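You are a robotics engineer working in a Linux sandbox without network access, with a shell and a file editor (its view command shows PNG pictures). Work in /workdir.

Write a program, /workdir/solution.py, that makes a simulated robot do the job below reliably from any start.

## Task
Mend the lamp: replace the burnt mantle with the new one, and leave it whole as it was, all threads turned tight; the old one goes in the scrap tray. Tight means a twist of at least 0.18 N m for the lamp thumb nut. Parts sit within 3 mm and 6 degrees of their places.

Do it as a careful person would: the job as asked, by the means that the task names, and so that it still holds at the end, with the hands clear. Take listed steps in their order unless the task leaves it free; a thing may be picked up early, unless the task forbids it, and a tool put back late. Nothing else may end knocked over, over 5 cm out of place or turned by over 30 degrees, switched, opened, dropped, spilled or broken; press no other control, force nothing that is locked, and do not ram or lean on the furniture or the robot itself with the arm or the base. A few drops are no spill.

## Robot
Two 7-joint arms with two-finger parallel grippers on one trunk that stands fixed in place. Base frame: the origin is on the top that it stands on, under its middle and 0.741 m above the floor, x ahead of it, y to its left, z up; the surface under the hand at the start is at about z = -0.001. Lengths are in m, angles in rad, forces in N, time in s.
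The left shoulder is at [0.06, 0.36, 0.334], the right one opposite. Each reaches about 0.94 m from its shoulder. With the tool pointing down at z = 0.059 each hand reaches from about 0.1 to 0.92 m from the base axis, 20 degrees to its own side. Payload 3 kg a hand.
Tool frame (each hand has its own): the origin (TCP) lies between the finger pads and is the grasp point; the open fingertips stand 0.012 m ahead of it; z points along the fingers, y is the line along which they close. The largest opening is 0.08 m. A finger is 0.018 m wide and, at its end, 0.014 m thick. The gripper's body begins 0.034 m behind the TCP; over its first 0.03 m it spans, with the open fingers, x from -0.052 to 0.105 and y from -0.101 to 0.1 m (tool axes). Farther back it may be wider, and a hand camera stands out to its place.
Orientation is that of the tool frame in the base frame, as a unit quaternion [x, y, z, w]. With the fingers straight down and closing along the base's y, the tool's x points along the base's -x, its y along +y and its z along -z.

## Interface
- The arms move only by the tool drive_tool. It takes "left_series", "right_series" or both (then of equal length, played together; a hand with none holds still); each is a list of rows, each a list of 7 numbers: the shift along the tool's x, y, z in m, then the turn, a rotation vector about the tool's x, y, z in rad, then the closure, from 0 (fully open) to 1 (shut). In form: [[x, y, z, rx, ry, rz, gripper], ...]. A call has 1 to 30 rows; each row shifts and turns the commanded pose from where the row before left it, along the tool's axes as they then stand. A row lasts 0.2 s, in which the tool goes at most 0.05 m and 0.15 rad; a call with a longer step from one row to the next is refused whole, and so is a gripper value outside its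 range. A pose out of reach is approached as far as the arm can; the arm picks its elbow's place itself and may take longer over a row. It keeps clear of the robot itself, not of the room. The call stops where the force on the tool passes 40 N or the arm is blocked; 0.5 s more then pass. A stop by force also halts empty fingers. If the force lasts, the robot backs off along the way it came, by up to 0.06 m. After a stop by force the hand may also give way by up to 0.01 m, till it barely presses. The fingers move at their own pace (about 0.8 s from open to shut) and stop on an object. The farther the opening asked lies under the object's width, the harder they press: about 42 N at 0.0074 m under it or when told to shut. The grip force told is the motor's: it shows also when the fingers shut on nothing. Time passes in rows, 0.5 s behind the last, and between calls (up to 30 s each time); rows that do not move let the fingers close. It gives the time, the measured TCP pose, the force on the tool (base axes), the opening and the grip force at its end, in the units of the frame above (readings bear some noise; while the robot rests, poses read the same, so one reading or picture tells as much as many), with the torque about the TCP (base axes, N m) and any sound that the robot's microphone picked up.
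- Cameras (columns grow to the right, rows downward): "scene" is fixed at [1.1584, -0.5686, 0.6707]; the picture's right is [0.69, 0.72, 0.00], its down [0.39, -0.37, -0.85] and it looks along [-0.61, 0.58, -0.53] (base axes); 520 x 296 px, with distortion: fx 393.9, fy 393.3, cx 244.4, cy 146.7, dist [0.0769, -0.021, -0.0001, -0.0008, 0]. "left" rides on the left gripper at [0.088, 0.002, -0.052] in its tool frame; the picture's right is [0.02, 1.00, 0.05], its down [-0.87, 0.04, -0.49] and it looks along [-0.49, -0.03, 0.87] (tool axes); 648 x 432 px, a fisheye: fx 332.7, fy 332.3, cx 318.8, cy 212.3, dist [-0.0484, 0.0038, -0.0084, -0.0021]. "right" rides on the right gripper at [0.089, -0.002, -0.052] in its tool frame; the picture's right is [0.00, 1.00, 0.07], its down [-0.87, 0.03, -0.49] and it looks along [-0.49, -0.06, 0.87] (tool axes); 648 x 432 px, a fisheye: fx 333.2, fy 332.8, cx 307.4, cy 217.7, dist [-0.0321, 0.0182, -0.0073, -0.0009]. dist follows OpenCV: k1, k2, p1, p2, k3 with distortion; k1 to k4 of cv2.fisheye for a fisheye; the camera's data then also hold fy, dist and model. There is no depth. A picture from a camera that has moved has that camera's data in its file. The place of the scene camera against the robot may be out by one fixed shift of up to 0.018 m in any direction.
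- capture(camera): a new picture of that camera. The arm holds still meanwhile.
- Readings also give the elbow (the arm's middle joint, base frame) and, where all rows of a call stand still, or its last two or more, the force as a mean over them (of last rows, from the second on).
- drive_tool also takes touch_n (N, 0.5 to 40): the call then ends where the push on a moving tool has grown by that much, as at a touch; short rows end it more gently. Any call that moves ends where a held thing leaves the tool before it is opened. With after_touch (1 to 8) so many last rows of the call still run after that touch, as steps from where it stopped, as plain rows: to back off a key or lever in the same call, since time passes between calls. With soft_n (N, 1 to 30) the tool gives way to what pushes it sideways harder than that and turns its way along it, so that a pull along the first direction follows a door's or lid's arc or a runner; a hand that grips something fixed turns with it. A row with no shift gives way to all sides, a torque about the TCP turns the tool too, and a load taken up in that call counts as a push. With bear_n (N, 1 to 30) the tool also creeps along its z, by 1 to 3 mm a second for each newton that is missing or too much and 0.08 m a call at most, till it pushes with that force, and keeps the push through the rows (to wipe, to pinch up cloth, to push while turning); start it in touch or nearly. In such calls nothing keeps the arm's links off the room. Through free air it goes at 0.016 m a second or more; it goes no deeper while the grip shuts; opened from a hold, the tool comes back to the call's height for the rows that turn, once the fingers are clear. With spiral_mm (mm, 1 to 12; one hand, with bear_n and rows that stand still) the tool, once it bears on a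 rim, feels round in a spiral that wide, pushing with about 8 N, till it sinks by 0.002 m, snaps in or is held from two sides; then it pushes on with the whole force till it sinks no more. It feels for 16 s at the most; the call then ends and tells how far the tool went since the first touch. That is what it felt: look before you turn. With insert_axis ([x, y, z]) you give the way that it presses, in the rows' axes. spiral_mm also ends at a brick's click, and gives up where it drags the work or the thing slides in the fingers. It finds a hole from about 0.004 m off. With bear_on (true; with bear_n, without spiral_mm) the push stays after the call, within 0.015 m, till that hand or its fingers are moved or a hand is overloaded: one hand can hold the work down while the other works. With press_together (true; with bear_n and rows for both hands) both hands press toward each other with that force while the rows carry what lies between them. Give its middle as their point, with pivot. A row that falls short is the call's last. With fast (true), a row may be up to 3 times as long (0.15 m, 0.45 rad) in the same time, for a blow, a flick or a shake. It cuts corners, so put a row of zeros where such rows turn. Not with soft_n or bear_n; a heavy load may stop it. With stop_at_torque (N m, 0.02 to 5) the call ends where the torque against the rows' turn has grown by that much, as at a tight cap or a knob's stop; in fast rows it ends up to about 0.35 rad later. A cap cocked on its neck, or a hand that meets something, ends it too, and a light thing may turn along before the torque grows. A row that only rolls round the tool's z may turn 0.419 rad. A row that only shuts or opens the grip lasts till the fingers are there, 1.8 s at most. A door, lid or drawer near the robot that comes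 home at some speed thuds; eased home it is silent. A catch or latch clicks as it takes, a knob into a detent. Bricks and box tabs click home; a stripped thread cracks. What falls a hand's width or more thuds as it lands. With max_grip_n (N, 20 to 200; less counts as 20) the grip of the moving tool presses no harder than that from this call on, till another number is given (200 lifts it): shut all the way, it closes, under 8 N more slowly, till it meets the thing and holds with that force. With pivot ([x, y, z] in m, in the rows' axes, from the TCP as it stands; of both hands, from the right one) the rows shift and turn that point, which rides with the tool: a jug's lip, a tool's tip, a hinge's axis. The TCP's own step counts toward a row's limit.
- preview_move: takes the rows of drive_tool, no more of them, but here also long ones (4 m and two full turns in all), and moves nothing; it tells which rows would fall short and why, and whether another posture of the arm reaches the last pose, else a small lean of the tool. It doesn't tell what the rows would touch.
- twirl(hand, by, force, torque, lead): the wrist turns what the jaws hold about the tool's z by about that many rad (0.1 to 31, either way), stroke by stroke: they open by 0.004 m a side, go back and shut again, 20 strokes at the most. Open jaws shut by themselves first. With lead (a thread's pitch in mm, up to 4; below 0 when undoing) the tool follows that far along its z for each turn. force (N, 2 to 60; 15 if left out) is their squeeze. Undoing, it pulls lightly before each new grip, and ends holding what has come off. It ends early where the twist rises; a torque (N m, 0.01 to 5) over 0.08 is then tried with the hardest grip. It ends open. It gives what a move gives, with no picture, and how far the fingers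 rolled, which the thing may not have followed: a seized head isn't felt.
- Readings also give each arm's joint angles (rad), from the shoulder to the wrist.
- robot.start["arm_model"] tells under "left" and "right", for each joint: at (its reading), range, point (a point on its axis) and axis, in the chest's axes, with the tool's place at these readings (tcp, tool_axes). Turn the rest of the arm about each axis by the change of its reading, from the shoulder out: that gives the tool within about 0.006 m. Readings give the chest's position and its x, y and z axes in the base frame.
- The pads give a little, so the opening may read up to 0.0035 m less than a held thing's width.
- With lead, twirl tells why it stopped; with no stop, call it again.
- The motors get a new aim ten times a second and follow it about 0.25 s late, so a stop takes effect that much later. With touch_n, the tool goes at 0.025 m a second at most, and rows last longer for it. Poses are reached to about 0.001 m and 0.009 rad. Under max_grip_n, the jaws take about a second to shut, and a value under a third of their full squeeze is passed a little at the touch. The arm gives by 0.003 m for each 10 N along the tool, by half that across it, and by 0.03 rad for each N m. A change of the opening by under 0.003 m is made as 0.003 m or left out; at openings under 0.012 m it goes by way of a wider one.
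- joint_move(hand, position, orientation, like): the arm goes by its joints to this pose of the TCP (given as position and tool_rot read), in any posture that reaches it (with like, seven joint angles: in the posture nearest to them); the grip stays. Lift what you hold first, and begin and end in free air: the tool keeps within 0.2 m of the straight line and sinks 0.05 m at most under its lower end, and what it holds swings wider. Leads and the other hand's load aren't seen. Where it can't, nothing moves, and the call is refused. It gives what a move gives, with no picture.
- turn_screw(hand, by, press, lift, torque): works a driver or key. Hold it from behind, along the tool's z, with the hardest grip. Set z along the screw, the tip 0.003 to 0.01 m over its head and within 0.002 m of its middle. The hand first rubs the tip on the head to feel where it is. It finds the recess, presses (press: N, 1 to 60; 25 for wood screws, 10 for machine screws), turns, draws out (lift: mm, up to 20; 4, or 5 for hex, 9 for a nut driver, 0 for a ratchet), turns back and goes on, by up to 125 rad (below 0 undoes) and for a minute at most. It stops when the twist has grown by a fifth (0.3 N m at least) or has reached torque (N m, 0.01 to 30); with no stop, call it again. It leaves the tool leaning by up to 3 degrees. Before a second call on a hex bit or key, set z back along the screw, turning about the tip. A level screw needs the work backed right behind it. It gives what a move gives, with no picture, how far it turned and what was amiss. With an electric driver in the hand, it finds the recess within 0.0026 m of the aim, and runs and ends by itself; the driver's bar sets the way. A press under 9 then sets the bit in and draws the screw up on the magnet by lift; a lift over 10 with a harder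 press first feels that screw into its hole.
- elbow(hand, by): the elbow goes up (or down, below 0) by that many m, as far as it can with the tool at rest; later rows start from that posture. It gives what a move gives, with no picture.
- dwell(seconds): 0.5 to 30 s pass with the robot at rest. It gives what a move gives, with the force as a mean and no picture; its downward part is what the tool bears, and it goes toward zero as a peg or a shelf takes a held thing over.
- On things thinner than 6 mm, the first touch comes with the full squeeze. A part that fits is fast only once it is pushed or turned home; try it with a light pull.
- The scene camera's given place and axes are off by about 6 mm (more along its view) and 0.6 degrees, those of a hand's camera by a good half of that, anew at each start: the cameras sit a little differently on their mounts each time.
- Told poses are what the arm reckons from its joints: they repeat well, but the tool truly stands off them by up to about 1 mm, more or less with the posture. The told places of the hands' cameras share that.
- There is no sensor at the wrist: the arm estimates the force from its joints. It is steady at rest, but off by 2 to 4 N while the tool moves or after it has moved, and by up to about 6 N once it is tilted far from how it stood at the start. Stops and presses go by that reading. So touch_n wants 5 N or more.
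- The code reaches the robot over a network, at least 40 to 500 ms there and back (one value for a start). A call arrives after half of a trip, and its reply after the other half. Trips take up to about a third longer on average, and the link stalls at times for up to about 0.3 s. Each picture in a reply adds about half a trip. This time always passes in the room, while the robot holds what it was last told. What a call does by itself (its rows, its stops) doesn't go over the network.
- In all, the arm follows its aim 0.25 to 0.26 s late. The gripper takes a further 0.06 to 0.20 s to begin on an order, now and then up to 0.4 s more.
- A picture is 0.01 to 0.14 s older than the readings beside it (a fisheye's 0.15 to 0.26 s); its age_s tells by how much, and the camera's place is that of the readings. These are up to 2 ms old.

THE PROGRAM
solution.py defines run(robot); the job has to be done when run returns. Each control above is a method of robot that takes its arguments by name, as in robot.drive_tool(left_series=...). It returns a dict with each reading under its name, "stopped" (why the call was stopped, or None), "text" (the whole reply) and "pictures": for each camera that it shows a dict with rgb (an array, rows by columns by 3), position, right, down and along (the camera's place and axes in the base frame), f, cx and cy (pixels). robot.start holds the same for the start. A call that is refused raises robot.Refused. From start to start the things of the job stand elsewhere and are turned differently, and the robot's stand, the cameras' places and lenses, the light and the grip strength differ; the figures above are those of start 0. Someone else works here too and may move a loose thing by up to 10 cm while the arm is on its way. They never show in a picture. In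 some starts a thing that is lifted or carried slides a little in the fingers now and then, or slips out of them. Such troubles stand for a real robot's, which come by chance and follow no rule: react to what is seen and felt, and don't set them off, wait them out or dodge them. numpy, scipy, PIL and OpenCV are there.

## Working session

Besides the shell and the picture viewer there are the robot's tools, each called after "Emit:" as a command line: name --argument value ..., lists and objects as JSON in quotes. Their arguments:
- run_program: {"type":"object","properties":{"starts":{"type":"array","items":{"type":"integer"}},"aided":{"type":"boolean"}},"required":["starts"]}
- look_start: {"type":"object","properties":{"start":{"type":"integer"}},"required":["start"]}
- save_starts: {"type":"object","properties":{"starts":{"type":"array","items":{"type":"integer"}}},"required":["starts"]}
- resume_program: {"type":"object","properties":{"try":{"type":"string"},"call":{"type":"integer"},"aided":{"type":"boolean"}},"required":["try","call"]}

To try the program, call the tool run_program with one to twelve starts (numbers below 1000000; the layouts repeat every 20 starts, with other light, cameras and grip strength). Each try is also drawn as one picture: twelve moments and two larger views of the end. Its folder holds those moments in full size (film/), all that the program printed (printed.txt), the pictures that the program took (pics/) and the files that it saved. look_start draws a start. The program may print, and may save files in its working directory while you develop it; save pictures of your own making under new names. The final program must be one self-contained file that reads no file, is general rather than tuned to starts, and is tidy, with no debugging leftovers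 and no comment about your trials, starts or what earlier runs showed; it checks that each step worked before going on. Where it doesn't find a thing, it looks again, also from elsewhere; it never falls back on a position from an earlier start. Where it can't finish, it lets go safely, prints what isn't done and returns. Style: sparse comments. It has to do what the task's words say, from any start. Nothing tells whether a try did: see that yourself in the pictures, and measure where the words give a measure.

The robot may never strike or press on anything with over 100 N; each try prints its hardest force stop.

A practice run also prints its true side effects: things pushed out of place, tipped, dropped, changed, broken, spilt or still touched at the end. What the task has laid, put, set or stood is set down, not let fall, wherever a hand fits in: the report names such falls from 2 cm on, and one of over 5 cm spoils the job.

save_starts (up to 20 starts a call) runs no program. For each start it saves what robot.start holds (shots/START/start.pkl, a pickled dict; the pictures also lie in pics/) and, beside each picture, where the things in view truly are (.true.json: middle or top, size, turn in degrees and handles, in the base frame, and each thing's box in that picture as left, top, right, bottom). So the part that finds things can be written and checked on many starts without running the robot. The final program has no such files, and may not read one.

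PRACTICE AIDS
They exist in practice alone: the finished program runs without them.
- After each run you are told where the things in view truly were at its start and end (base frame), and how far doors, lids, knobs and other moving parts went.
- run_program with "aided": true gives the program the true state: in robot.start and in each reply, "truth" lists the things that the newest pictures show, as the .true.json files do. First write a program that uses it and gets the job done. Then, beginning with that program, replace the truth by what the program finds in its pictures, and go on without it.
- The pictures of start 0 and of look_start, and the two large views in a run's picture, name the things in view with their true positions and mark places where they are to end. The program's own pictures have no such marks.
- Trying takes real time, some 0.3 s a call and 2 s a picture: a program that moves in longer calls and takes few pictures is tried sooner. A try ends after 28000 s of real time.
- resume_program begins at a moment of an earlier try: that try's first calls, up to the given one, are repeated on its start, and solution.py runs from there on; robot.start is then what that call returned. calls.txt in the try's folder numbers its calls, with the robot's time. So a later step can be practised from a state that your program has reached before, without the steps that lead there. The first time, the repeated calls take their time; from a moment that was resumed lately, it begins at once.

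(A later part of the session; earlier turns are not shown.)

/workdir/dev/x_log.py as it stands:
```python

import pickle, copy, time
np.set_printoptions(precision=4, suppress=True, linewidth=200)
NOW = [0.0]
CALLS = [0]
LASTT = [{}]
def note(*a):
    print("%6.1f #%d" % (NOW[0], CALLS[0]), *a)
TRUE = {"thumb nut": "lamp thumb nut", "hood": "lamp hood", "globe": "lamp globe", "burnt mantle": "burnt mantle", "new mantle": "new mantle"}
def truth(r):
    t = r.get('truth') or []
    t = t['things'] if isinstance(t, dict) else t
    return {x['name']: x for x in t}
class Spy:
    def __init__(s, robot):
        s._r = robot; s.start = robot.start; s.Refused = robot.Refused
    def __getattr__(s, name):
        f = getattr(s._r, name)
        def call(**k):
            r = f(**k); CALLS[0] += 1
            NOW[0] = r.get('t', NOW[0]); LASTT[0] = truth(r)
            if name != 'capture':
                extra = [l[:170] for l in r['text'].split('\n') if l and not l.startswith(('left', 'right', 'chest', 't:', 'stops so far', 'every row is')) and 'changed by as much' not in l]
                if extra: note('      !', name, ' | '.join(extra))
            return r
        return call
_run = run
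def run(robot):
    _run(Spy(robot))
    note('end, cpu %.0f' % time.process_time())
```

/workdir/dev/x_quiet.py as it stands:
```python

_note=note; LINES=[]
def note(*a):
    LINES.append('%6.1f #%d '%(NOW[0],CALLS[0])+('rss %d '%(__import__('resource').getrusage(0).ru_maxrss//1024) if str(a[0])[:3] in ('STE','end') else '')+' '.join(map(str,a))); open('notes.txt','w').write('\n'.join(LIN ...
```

```bash
cd /workdir/dev && ls && wc -l p*.py && cat build.sh && cat p7*.py
```

```text
base.py
body_flip.py
brief.py
build.sh
cam.py
crop.py
data.py
e1.py
e2.py
ed.py
gold.pkl
mk_resume.py
mont.py
old_job.txt
p0_head.py
p1_motion.py
p2_arm.py
p3_bench.py
p4_view.py
p5_fit.py
p6_eyes.py
p7_job.py
py
restore.py
surveys.pkl
t1.py
t10.py
t11.py
t12.py
t13.py
t14.py
t15.py
t19.py
t2.py
t20.py
t21.py
t22.py
t3.py
t4.py
t5.py
t6.py
t7.py
t8.py
t9.py
t_bundle.py
t_mast.py
t_plan.py
t_reach.py
t_reach2.py
t_table.py
t_tray.py
tight.py
twists.py
util.py
vis.py
x_aided.py
x_log.py
x_quiet.py
x_rec.py
x_res.py
x_stuck.py
x_yaw.py
   64 p0_head.py
  163 p1_motion.py
  192 p2_arm.py
  164 p3_bench.py
  160 p4_view.py
  141 p5_fit.py
  325 p6_eyes.py
  593 p7_job.py
 1802 total
#!/bin/sh
cd /workdir/dev && cat p[0-9]_*.py x_log.py x_rec.py "$@" x_quiet.py > ../solution.py && python3 -c "exec(open('/workdir/solution.py').read())"


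# ---------------------------------------------------------------- the job

class Job:
    HOVER = 0.05
    LEANS = SLANT * np.array([-0.6, -0.5, -0.25, 0, 0.25, 0.5, 0.75, 1, 1.2, 1.35])
    STATIONS = [(0.52, 0.26), (0.4, 0.36), (0.62, 0.34), (0.36, 0.24)]
    SPIRAL = [0 * UP] + [0.0008 * ring * heading(2 * np.pi * i / (6 * ring))
                         for ring in (1, 2, 3) for i in range(6 * ring)]

    def __init__(self, robot):
        self.arms = [Arm(robot, "left"), Arm(robot, "right")]
        self.bench = Bench()
        self.eyes = Eyes(robot, self.bench)
        self.held = self.grip = self.view = None
        self.home = self.facing = None
        self.parked = []
        self.patience = 8

    # -- choosing poses

    def obstacles(self, *but):
        return self.bench.obstacles(*but) + self.parked

    def options(self, part, poses, *but, lift=HOVER):
        return Options(self.arm, poses, lift, self.bench.opening(part), self.bench.ground(), self.obstacles(*but))

    def standing_options(self, part, foot, *but, lift=HOVER):
        grip = self.bench.grip_of(part)
        return self.options(part, [upright_pose(grip, foot, yaw) for yaw in self.arm.yaws(foot)], *but, lift=lift)

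    def lamp_options(self, part, shift=0.0):
        foot = self.bench.seat(part) + shift
        return self.standing_options(part, foot, "lamp", lift=self.bench.rod_top() + 0.03 - foot[2])

    def pick_options(self, part, *but):
        """Grips on a loose part. A fallen one is taken so that it can be stood up, or by its ends to be moved."""
        bench, (foot, axis) = self.bench, self.bench.loose[part]
        yaws, poses, costs = self.arm.yaws(foot), [], []
        if bench.is_lying(part):
            along, step = np.arctan2(axis[1], axis[0]), np.pi if part is HOOD else np.pi / 2
            yaws = along + step * np.unique(np.round((yaws - along) / step))
        for yaw, lean, back in grid(yaws, self.LEANS, (0, 0.005)):
            place = bench.as_gripped(part, Pose(foot, yaw, lean))
            pose = Pose(place.foot + bench.scale * (part.height - part.depth) * place.axis, yaw, lean)
            grip = place.seen_from(pose)
            if is_endwise(grip):
                cost = 40 + 10 * abs(lean)
                pose = Pose(bench.middle(part, place) + (part.radius - 0.005) * UP, yaw, lean)
            elif axis[2] > 0.9:
                cost = 15 * abs(lean - part.lean)
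            elif part is HOOD:
                cost = 100 * (grip.axis[2] > -0.1)
            else:
                cost = 10 * (standing_lean(grip) - 0.25) ** 2 + 6 * (place.axis @ axis < 0)
            pose = pose.shifted(-(REACH_IN + back) * pose.R[:, 2])
            tips = pose.p[2] - FINGERTIP @ np.abs(pose.R[2])
            poses.append(pose.raised(max(0, bench.floor(pose.p) + 0.002 - tips)))
            costs.append(cost + 600 * back)
        options = self.options(part, poses, part, *but)
        options.effort += costs
        return options

    def tray_options(self, *but):
        middle = self.bench.on_table(self.bench.tray.middle) + 0.035 * UP
        nearer = -heading(self.arm.kin.bearing(middle))
        ways = grid((0, 0.02), self.arm.yaws(middle, 0.25), (0, 0.3, 0.55, 0.8, 1.1), (-0.6, -0.3, 0, 0.3, 0.6))
        poses = [Pose(middle + d * nearer, yaw, [aside, SLANT - tip, 0]) for d, yaw, tip, aside in ways]
        options = self.options(BURNT, poses, "tray", *but)
        options.effort += 50 * ways[:, 0] + 4 * norm(ways[:, 2:])
        return options

    def winding_room(self):
        """The widest range of yaws through which the hand can turn on the nut."""
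        options = self.lamp_options(NUT)
        easy = options.effort < options.effort.min() + 0.5
        runs, _ = ndimage.label(easy & (options.gaps >= min(0.02, options.gaps[easy].max() - 0.005)))
        widest = runs == 1 + np.argmax(np.bincount(runs)[1:])
        yaws = np.array([pose.yaw for pose in options.poses])[widest]
        return yaws.min(), yaws.max()

    def free_spot(self, part, kept):
        """A place on the table for a part, out of the way of the moves in `kept`."""
        bench = self.bench
        feet = bench.lamp + np.array([r * heading(a) for r in np.arange(0.13, 0.45, 0.025)
                                      for a in np.arange(0, 2 * np.pi, 0.025 / r)])
        radius = bench.scale * part.radius
        column = feet[:, None] + np.array([[0.005], [bench.scale * part.height]]) * UP
        reach = norm((feet - self.arm.kin.shoulder)[:, :2])
        costs = (crowding(clearance(column, radius + 0.02, self.obstacles()))
                 + crowding(clearance(column, radius, kept))
                 + shortfall(bench.table.inside(feet), radius + 0.1, 0.04) ** 2
                 + shortfall(reach, 0.41, 0.08) + shortfall(0.65, reach, 0.08) + 4 * norm(feet - bench.lamp))
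        tried = []
        for _ in range(6):
            i = np.argmin(costs)
            options = self.standing_options(part, feet[i])
            tried.append((costs[i] + options.costs().min(), feet[i], options.sweep()))
            costs[norm(feet - feet[i]) < 0.05] = np.inf
        return min(tried, key=lambda spot: spot[0])[1:]

    def ways_to_keep(self):
        bench = self.bench
        kept = [self.lamp_options(BURNT).sweep()]
        kept += [self.pick_options(part).sweep() for part in {FRESH, GLOBE} & {*bench.loose}]
        if BURNT in bench.fitted:
            kept.append(self.tray_options().sweep())
        if GLOBE in bench.fitted:
            foot, way = self.free_spot(GLOBE, kept)
            kept += [way, bench.bulk(GLOBE, Place(foot))]
        return kept

    def plan(self):
        """Choose the hand, and how to shift the lamp if it stands in that hand's way."""
        bench = self.bench
        shifts = np.array([0 * UP] + [r * heading(a * np.pi / 6) for r in (0.06, 0.11, 0.16) for a in range(12)])
        room = np.minimum(clearance((bench.lamp + shifts + 0.02 * UP)[:, None], 0.11, bench.obstacles("lamp")),
                          bench.table.inside(bench.lamp + shifts) - 0.08)
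        trouble = shifts.any(1) * (10 + 10 * norm(shifts) + 1e3 * (room < 0))
        plans = []
        for arm in self.arms:
            self.arm = arm
            errands = self.pick_options(FRESH, "lamp"), self.tray_options("lamp")
            costs = trouble + [sum(options.costs(bench.lamp_bulk(shift)).min() for options in errands)
                               for shift in shifts]
            for i in np.argsort(costs)[:3]:
                at_lamp = sum(self.lamp_options(part, shifts[i]).costs().min() for part in (NUT, BURNT))
                plans.append((costs[i] + 2 * at_lamp, arm, shifts[i]))
                note("plan", arm.hand, shifts[i], "%.1f %.1f" % (costs[i], at_lamp))  # DEV
        _, self.arm, shift = min(plans, key=lambda plan: plan[0])
        return shift

    # -- moving about and looking

    def travel(self, goal):
        """Go round everything to the goal; tells whether the hand got there."""
        arm, bench = self.arm, self.bench
        load = bench.bulk(self.held, self.grip) if self.held else None
        for tries_left in reversed(range(5)):
            arm.lift_elbow()
            if arm.is_at(goal, 0.008):
                return True
            way, gap = arm.route(goal, self.obstacles() + bench.ground() + KEEP_OUT, load)
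            note("travel", goal.p, "yaw %.2f" % goal.yaw, goal.lean, "gap %.3f" % gap, len(way))  # DEV
            if gap < -0.003 or not tries_left:
                break
            for pose, posture in way:
                if arm.swing(pose, posture) or np.abs(arm.joints - posture).max() > 0.3:
                    note("   ASTRAY", arm.pose.p, arm.joints, posture)  # DEV
                    break
        note("MISSED", goal.p, arm.pose.p)  # DEV
        arm.missed.append(goal)
        return False

    def look(self):
        self.view = self.eyes.capture(self.arm)
        if self.held:
            self.grip = self.eyes.held(self.view, self.held, self.grip)
        return self.view

    def search(self, name, around, seen):
        """Look from here, then from above and from all sides, until `seen(view)`."""
        if seen(self.look()):
            return
        for back in (0.03, 0.16):
            poses = [Pose(at_height(around, 0.33) - back * heading(yaw), yaw) for yaw in self.arm.yaws(around, 0.9)]
            costs = self.options(GLOBE, poses, lift=0).costs()
            for i in np.argsort(costs)[:(costs < 10).sum()]:
                note("SEARCH", name)  # DEV
                if self.travel(poses[i]) and seen(self.look()):
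                    return
        raise Failed(f"the {name} is nowhere to be seen")

    def find(self, part):
        self.search(part.name, self.bench.loose[part].foot, partial(self.eyes.anywhere, part=part))

    def find_lamp(self):
        self.search("lamp", self.bench.lamp, self.eyes.lamp)

    def over_lamp(self, pose_at):
        """Hover over the lamp until it is seen to be under the hand; gives the hand's yaw."""
        for _ in range(5):
            goal, before = pose_at(), self.bench.lamp
            arrived = self.travel(goal)
            self.find_lamp()
            moved = self.bench.lamp - before
            if norm(moved) > 0.02:
                self.home = self.home + moved
            if arrived and norm(moved) < 0.008 and self.travel(goal):
                return goal.yaw
        raise Failed("the hand does not get over the lamp")

    def survey(self):
        scene, views = self.eyes.capture(), [self.eyes.capture(arm) for arm in self.arms]
        for i, (x, y) in enumerate(self.STATIONS):
            for arm in self.arms:
                side = np.sign(arm.kin.shoulder[1])
                arm.go(Pose(at_height(arm.aim.p, 0.47), arm.aim.yaw),
                       Pose([x, y * side, 0.47], -side * np.pi / 2), step=0.04)
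            views += [self.eyes.capture(arm) for arm in self.arms]
            if i:
                missing = self.eyes.survey(scene, views)
                if not missing:
                    return
        raise Failed(f"the {missing} is nowhere to be seen")

    def study_lamp(self):
        """Look at the lamp closely from all sides; tells whether it stood still."""
        bench, views = self.bench, []
        yaws = sorted(np.linspace(*self.winding_room(), 5), reverse=self.arm.aim.yaw > np.mean(self.winding_room()))
        poses = [self.at_seat(NUT, yaw).raised(h) for yaw, h in zip(yaws, (0.12, 0.025, 0.1, 0.025, 0.06))]
        poses.append(self.standing_options(GLOBE, bench.seat(NUT), "lamp", lift=0).choose())
        for pose in poses:
            self.travel(pose)
            views.append(self.look())
            if not self.eyes.sight_lamp(views[-1]):
                return False
            self.eyes.calibrate()
        self.home, self.facing = bench.lamp, self.eyes.lamp_turn(views)
        return True

    def prepare(self):
        for _ in range(3):
            self.parked = []
            self.survey()
            shift = self.plan()
            self.parked = [arm.park() for arm in self.arms if arm is not self.arm]
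            if self.study_lamp():
                break
        else:
            raise Failed("the lamp does not stay put")
        if shift.any():
            self.stand_lamp(shift)

    # -- picking and placing

    def at_seat(self, part, yaw):
        return upright_pose(self.bench.grip_of(part), self.bench.seat(part), yaw)

    def above_rod(self, pose):
        return pose.raised(max(0.025, self.bench.rod_top() + 0.03 - pose.p[2]))

    def hold(self, part, grip):
        arm, bench = self.arm, self.bench
        arm.shut()
        note("   hold", part.name, arm.width, arm.force)  # DEV
        self.held, self.grip, arm.held_width = part, grip, arm.width
        bench.loose.pop(part, None)
        bench.fitted.pop(part, None)
        if abs(arm.width - bench.scale * (part.height if is_endwise(grip) else part.width)) > 0.005:
            raise Lost

    def take_off(self, part):
        arm, bench = self.arm, self.bench
        arm.open(bench.opening(part))
        if part is NUT:
            self.undo_nut()
        else:
            yaw = self.over_lamp(lambda: self.above_rod(self.lamp_options(part).choose()))
            goal = self.at_seat(part, yaw)
            arm.go(self.above_rod(goal), goal)
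            arm.settle(goal)
        self.hold(part, bench.grip_of(part))
        self.lift_off()

    def lift_off(self):
        arm = self.arm
        arm.go(arm.aim.raised(self.bench.rod_top() + 0.03 - self.grip.carried_by(arm.aim).foot[2]), step=0.008)
        self.eyes.lamp(self.look())

    def reach_for(self, part):
        """Bring the open fingers round a loose part; tells whether they got there."""
        arm, bench = self.arm, self.bench
        arm.open(bench.opening(part))
        goal, expected = self.pick_options(part).choose(), bench.loose[part]
        hover = goal.raised(self.HOVER + 0.03 * bench.is_lying(part))
        arrived = self.travel(hover)
        self.find(part)
        moved, turned = np.subtract(bench.loose[part], expected)
        if not (arrived and norm(moved) < 0.01 and norm(turned * [1, 1, 0.2]) < 0.08 and self.travel(hover)):
            return False
        goal, hover = goal.shifted(moved), hover.shifted(moved - 0.01 * UP)
        arm.go(hover)
        if arm.is_at(hover):
            arm.go(goal)
            arm.settle(goal)
        if not arm.is_at(goal):
            note("MISSED", goal.p, arm.pose.p)  # DEV
            arm.missed.append(goal)
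            arm.go(arm.aim.raised(hover.p[2] - arm.aim.p[2]))
        return arm.is_at(goal)

    def pick_up(self, part):
        arm, bench = self.arm, self.bench
        if not any(self.reach_for(part) for _ in range(10)):
            raise Failed(f"the fingers do not get round the {part.name}")
        grip = bench.as_gripped(part, arm.aim).seen_from(arm.aim)
        self.hold(part, grip if is_endwise(grip) else Place(grip.foot * [1, 0, 1], unit(grip.axis * [1, 0, 1])))
        arm.go(arm.aim.raised(self.HOVER))
        self.look()

    def touch_down(self, goal, enough):
        """Lower until something is met; a touch more than `enough` above the goal is tried with a push."""
        arm = self.arm
        for _ in range(8):
            arm.move(goal.raised(-0.005), step=0.002, touch_n=5)
            short, rest = arm.pose.p[2] - goal.p[2], arm.force[2]
            note("   touch %.1f mm" % (1e3 * short), 1e3 * (arm.pose.p - goal.p)[:2], arm.force, arm.width)  # DEV
            if short < enough:
                return
            arm.move(goal.raised(short - 0.003))
            note("   nudge %.1f mm" % (1e3 * (arm.pose.p - goal.p)[2]), arm.force)  # DEV
            if arm.force[2] > rest + 4:
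                arm.move(goal.raised(short))
                return

    def lowered(self, pose):
        """The pose brought down until the held part is on the table."""
        place = self.grip.carried_by(pose)
        return pose.raised(self.bench.floor(place.foot) + self.eyes.solid(self.held, place).depth() - place.foot[2])

    def set_down(self, pose):
        goal = self.lowered(pose)
        self.arm.go(goal.raised(0.014))
        self.touch_down(goal, 0.0035)

    def set_aside(self):
        """Put the held part on the table, as nearly upright as the grip allows."""
        upright = 0 if is_endwise(self.grip) else standing_lean(self.grip)
        for _ in range(4):
            foot, _ = self.free_spot(self.held, self.ways_to_keep())
            ways = grid(self.arm.yaws(foot), np.linspace(upright, 0, 1 + int(abs(upright) / 0.06)))
            poses = [Pose(foot, *way) for way in ways]
            options = self.options(self.held, [self.lowered(pose.shifted(-pose.R @ self.grip.foot)) for pose in poses])
            options.effort += 50 * np.abs(ways[:, 1] - upright)
            # In case it ends up lying, it should point a way that suits the next grip.
            options.effort += np.resize(self.standing_options(self.held, foot).costs().clip(max=20) / 5, len(ways))
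            goal = options.choose()
            if self.travel(goal.raised(self.HOVER)):
                self.look()
                return self.set_down(goal)
        raise Failed(f"there is no place to put the {self.held.name}")

    def scrap(self):
        for _ in range(6):
            before = self.bench.tray.middle
            goal = self.tray_options().choose()
            arrived = self.travel(goal.raised(self.HOVER))
            self.search("scrap tray", before, lambda view: self.eyes.tray([view]))
            if arrived and norm(self.bench.tray.middle - before) < 0.012 and self.travel(goal.raised(self.HOVER)):
                return self.set_down(goal)
        raise Failed("the hand does not get over the scrap tray")

    def feel_onto_rod(self, choose_yaw, height):
        """Lower the held part over the rod, at spot after spot; yields how far above `height` it stops.

        If no spot will do, the part is put on the table for a fresh grip.
        """
        arm, bench = self.arm, self.bench

        def over(z, yaw):
            return upright_pose(self.grip, at_height(bench.lamp, z), yaw)

        yaw = self.over_lamp(lambda: over(bench.rod_top() + 0.02, choose_yaw()))
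        stuck, tries = bench.rod_top(), 0
        for _ in range(self.patience):
            offset = spin(yaw * UP) @ self.SPIRAL[tries % len(self.SPIRAL)]
            arm.go(over(stuck + 0.003, yaw).shifted(offset), step=0.01)
            arm.settle(over(stuck + 0.003, yaw).shifted(offset))
            before = over(height, yaw)
            self.touch_down(before.shifted(offset), 0.001)
            self.eyes.lamp(self.look())
            stuck = self.grip.carried_by(arm.pose).foot[2]
            note("   short %.1f" % (1e3 * (stuck - height)), tries)  # DEV
            yield stuck - height
            tries = 0 if norm(over(height, yaw).p - before.p) > 0.002 else tries + 1
            arm.go(arm.aim.raised(0.003))
        self.patience = min(2 * self.patience, len(self.SPIRAL))
        self.lift_off()
        self.set_aside()

    def put_on(self):
        def choose_yaw():
            return self.lamp_options(self.held).choose().yaw

        for short in self.feel_onto_rod(choose_yaw, self.bench.seat(self.held)[2]):
            if short < 0.003:
                return

    def let_go(self):
        arm, bench = self.arm, self.bench
        arm.open(max(bench.scale * (self.held or NUT).width, arm.held_width) + 0.02)
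        self.held = self.grip = None
        at_lamp = norm((arm.aim.p - bench.lamp)[:2]) < 0.04
        arm.go(self.above_rod(arm.aim) if at_lamp else arm.aim.raised(self.HOVER), step=0.02)

    def transfer(self, part, deliver, done):
        """Fetch and deliver a part until it is seen to be where it belongs."""
        bench = self.bench
        for _ in range(12):
            with suppress(Lost):
                if part in bench.fitted:
                    self.take_off(part)
                else:
                    self.pick_up(part)
                if is_handy(part, self.grip):
                    deliver()
                else:
                    self.set_aside()
            bench.loose[part] = self.grip.carried_by(self.lowered(self.arm.pose))
            self.let_go()
            self.find(part)
            if done(part):
                return
            note("AGAIN", part.name)  # DEV
        raise Failed(f"the {part.name} does not get to its place")

    # -- the nut

    def over_nut(self, share):
        """Hover over the nut with the wrist wound through a share of its room."""
        arm = self.arm

        def hover():
            return self.above_rod(self.at_seat(NUT, np.interp(share, (0, 1), self.winding_room())))

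        if arm.is_at(Pose(hover().p, arm.aim.yaw), 0.015):
            arm.roll(arm.aim.yaw - hover().yaw)
        return self.over_lamp(hover)

    def reach_nut(self, share):
        """Bring the open fingers round the nut; gives the angle that the wrist has room for."""
        self.arm.open(self.bench.opening(NUT))
        goal = self.at_seat(NUT, self.over_nut(share))
        self.arm.go(goal.raised(0.015), goal)
        self.arm.settle(goal)
        return np.ptp(self.winding_room())

    def spin_nut(self, angle):
        self.arm.shut()
        self.arm.roll(angle, LEAD * angle)
        note("   stroke %.2f" % angle, self.arm.width, self.arm.force, self.arm.torque)  # DEV
        self.bench.fitted[NUT] = self.bench.fitted[NUT] - LEAD * angle * UP

    def twist_nut(self, *angles):
        """Turn firmly, bearing the lamp down, until the nut resists; gives the twist felt at the end."""
        arm, sense = self.arm, np.sign(angles[0])
        rest = arm.torque[2]
        arm.shut(200)
        arm.drive([arm.aim] * 3, bear_n=12)
        for angle in angles:
            if arm.roll(angle, bear_n=12) or sense * (arm.torque[2] - rest) > 0.27:
                break
        note("   twisted", 1e3 * (arm.pose.p - self.at_seat(NUT, 0).p), arm.width, arm.force, arm.torque)  # DEV
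        # The torque reading has an offset that stays the same while the arm rests.
        loaded = arm.torque[2]
        arm.open(self.bench.opening(NUT))
        twist = sense * (loaded - arm.torque[2])
        note("   twist %.2f: %.2f" % (angle, twist))  # DEV
        self.let_go()
        return twist

    def comes_away(self):
        arm = self.arm
        start, rest = arm.aim, arm.force[2]
        for rise in (0.003, 0.006, 0.008):
            arm.move(start.raised(rise))
            note("   pull %.1f" % (1e3 * (arm.pose.p[2] - start.p[2])), rest, arm.force)  # DEV
            if arm.force[2] < rest / 2 - 4.5:
                arm.move(start)
                return False
        return True

    def undo_nut(self):
        bench = self.bench
        stiff = bench.slack() < 0.004
        for _ in range(40):
            room = self.reach_nut(0)
            if stiff:
                stiff = self.twist_nut(-0.8) > 0.13
                continue
            self.spin_nut(-room)
            if bench.slack() > 0.006 and self.comes_away():
                return
            self.let_go()
        raise Failed("the nut does not come off")

    def start_nut(self):
        arm, on_tip = self.arm, 0.003
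        for short in self.feel_onto_rod(lambda: self.winding_room()[1], self.bench.rod_top() - on_tip):
            on_tip = np.clip(short, on_tip, 0.0045)
            if short < on_tip - 0.0013:
                foot, yaw = self.grip.carried_by(arm.aim).foot, arm.aim.yaw
                arm.drive([upright_pose(self.grip, foot - LEAD * angle * UP, yaw - angle)
                           for angle in np.arange(0, min(4.1, yaw - self.winding_room()[0]), 0.138)])
                return

    def tighten_nut(self):
        """Run the nut down lightly to just over the hood, then turn it until it feels tight amply or twice."""
        bench, free, felt = self.bench, np.inf, 0
        for _ in range(60):
            room = self.reach_nut(1)
            seen = (bench.slack() - 0.0003) / LEAD
            free = seen if bench.slack() > 0.003 else min(free, seen)
            if free > 1:
                self.spin_nut(min(free, room))
                self.let_go()
                free -= room
            else:
                twist = self.twist_nut(0.3, 0.3, 0.3)
                felt = 0 if twist < 0.08 else felt + (twist > TIGHT + 0.02) + (twist > TIGHT + 0.1)
            if felt >= 2:
                return
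        raise Failed("the nut does not get tight")

    # -- the whole lamp

    def carry_lamp(self, shift, turn):
        """Carry the lamp by its nut, just clear of the table, for as long as its weight is felt."""
        arm = self.arm
        room = self.reach_nut(0.5)
        arm.shut(200)
        arm.held_width, start = arm.width, arm.aim
        goal = Pose(start.p + shift, start.yaw + np.clip(turn, -room / 2, room / 2))
        with suppress(Lost):
            for pose in [start, *start.line_to(goal, 0.012, 0.2)]:
                if arm.move(pose.raised(0.0065), step=0.004, turn=0.07) or arm.force[2] > -4.5:
                    break
                note("carried", arm.pose.p - start.p, arm.force, arm.width)  # DEV
            else:
                arm.move(goal, step=0.002)
        self.bench.lamp = self.bench.on_table(arm.pose.p)
        self.let_go()
        self.find_lamp()

    def stand_lamp(self, shift=0.0):
        """See that the lamp stands at a shift from its own place, facing as it did."""
        for _ in range(5):
            views = []
            for share in (0.9, 0.1, 0.5):
                self.over_nut(share)
                views.append(self.view)
            off, turn = self.home + shift - self.bench.lamp, wrap(self.facing - self.eyes.lamp_turn(views))
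            note("lamp off", off, turn)  # DEV
            if norm(off) < 0.015 and abs(turn) < 0.3:
                return
            self.carry_lamp(off, turn)
        raise Failed("the lamp does not get to its place")

    def finish(self):
        self.stand_lamp()
        if not self.bench.is_seated(NUT):
            raise Failed("the nut is tight before it is down on the hood")

    def steps(self):
        bench, move = self.bench, self.transfer
        return [("finding the things", self.prepare)] \
            + [(f"taking off the {part.name}", partial(move, part, self.set_aside, bench.is_aside))
               for part in (NUT, HOOD, GLOBE)] \
            + [("scrapping the burnt mantle", partial(move, BURNT, self.scrap, bench.is_scrapped))] \
            + [(f"fitting the {part.name}", partial(move, part, self.put_on, bench.is_seated))
               for part in (FRESH, GLOBE, HOOD)] \
            + [("fitting the thumb nut", partial(move, NUT, self.start_nut, bench.is_on_rod)),
               ("tightening the thumb nut", self.tighten_nut), ("checking the lamp", self.finish)]

    def withdraw(self):
        """Put down whatever is held and lift the hand clear."""
        arm = self.arm
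        if self.held:
            with suppress(Failed, Lost):
                arm.go(arm.aim.raised(0.12), step=0.008)
                self.set_aside()
            with suppress(Lost):
                self.touch_down(self.lowered(arm.aim), 0.0035)
        arm.open(arm.width + 0.02)
        arm.move(arm.aim.raised(np.clip(0.4 - arm.aim.p[2], 0, 0.15)), step=0.02)


def run(robot):
    job = Job(robot)
    steps = job.steps()
    try:
        while steps:
            note("STEP", steps[0][0])  # DEV
            steps[0][1]()
            steps.pop(0)
    except Exception as why:
        import traceback; note(traceback.format_exc())  # DEV
        print(f"Stopped: {why}. Not done: {', '.join(name for name, _ in steps)}.")
    finally:
        job.withdraw()
```

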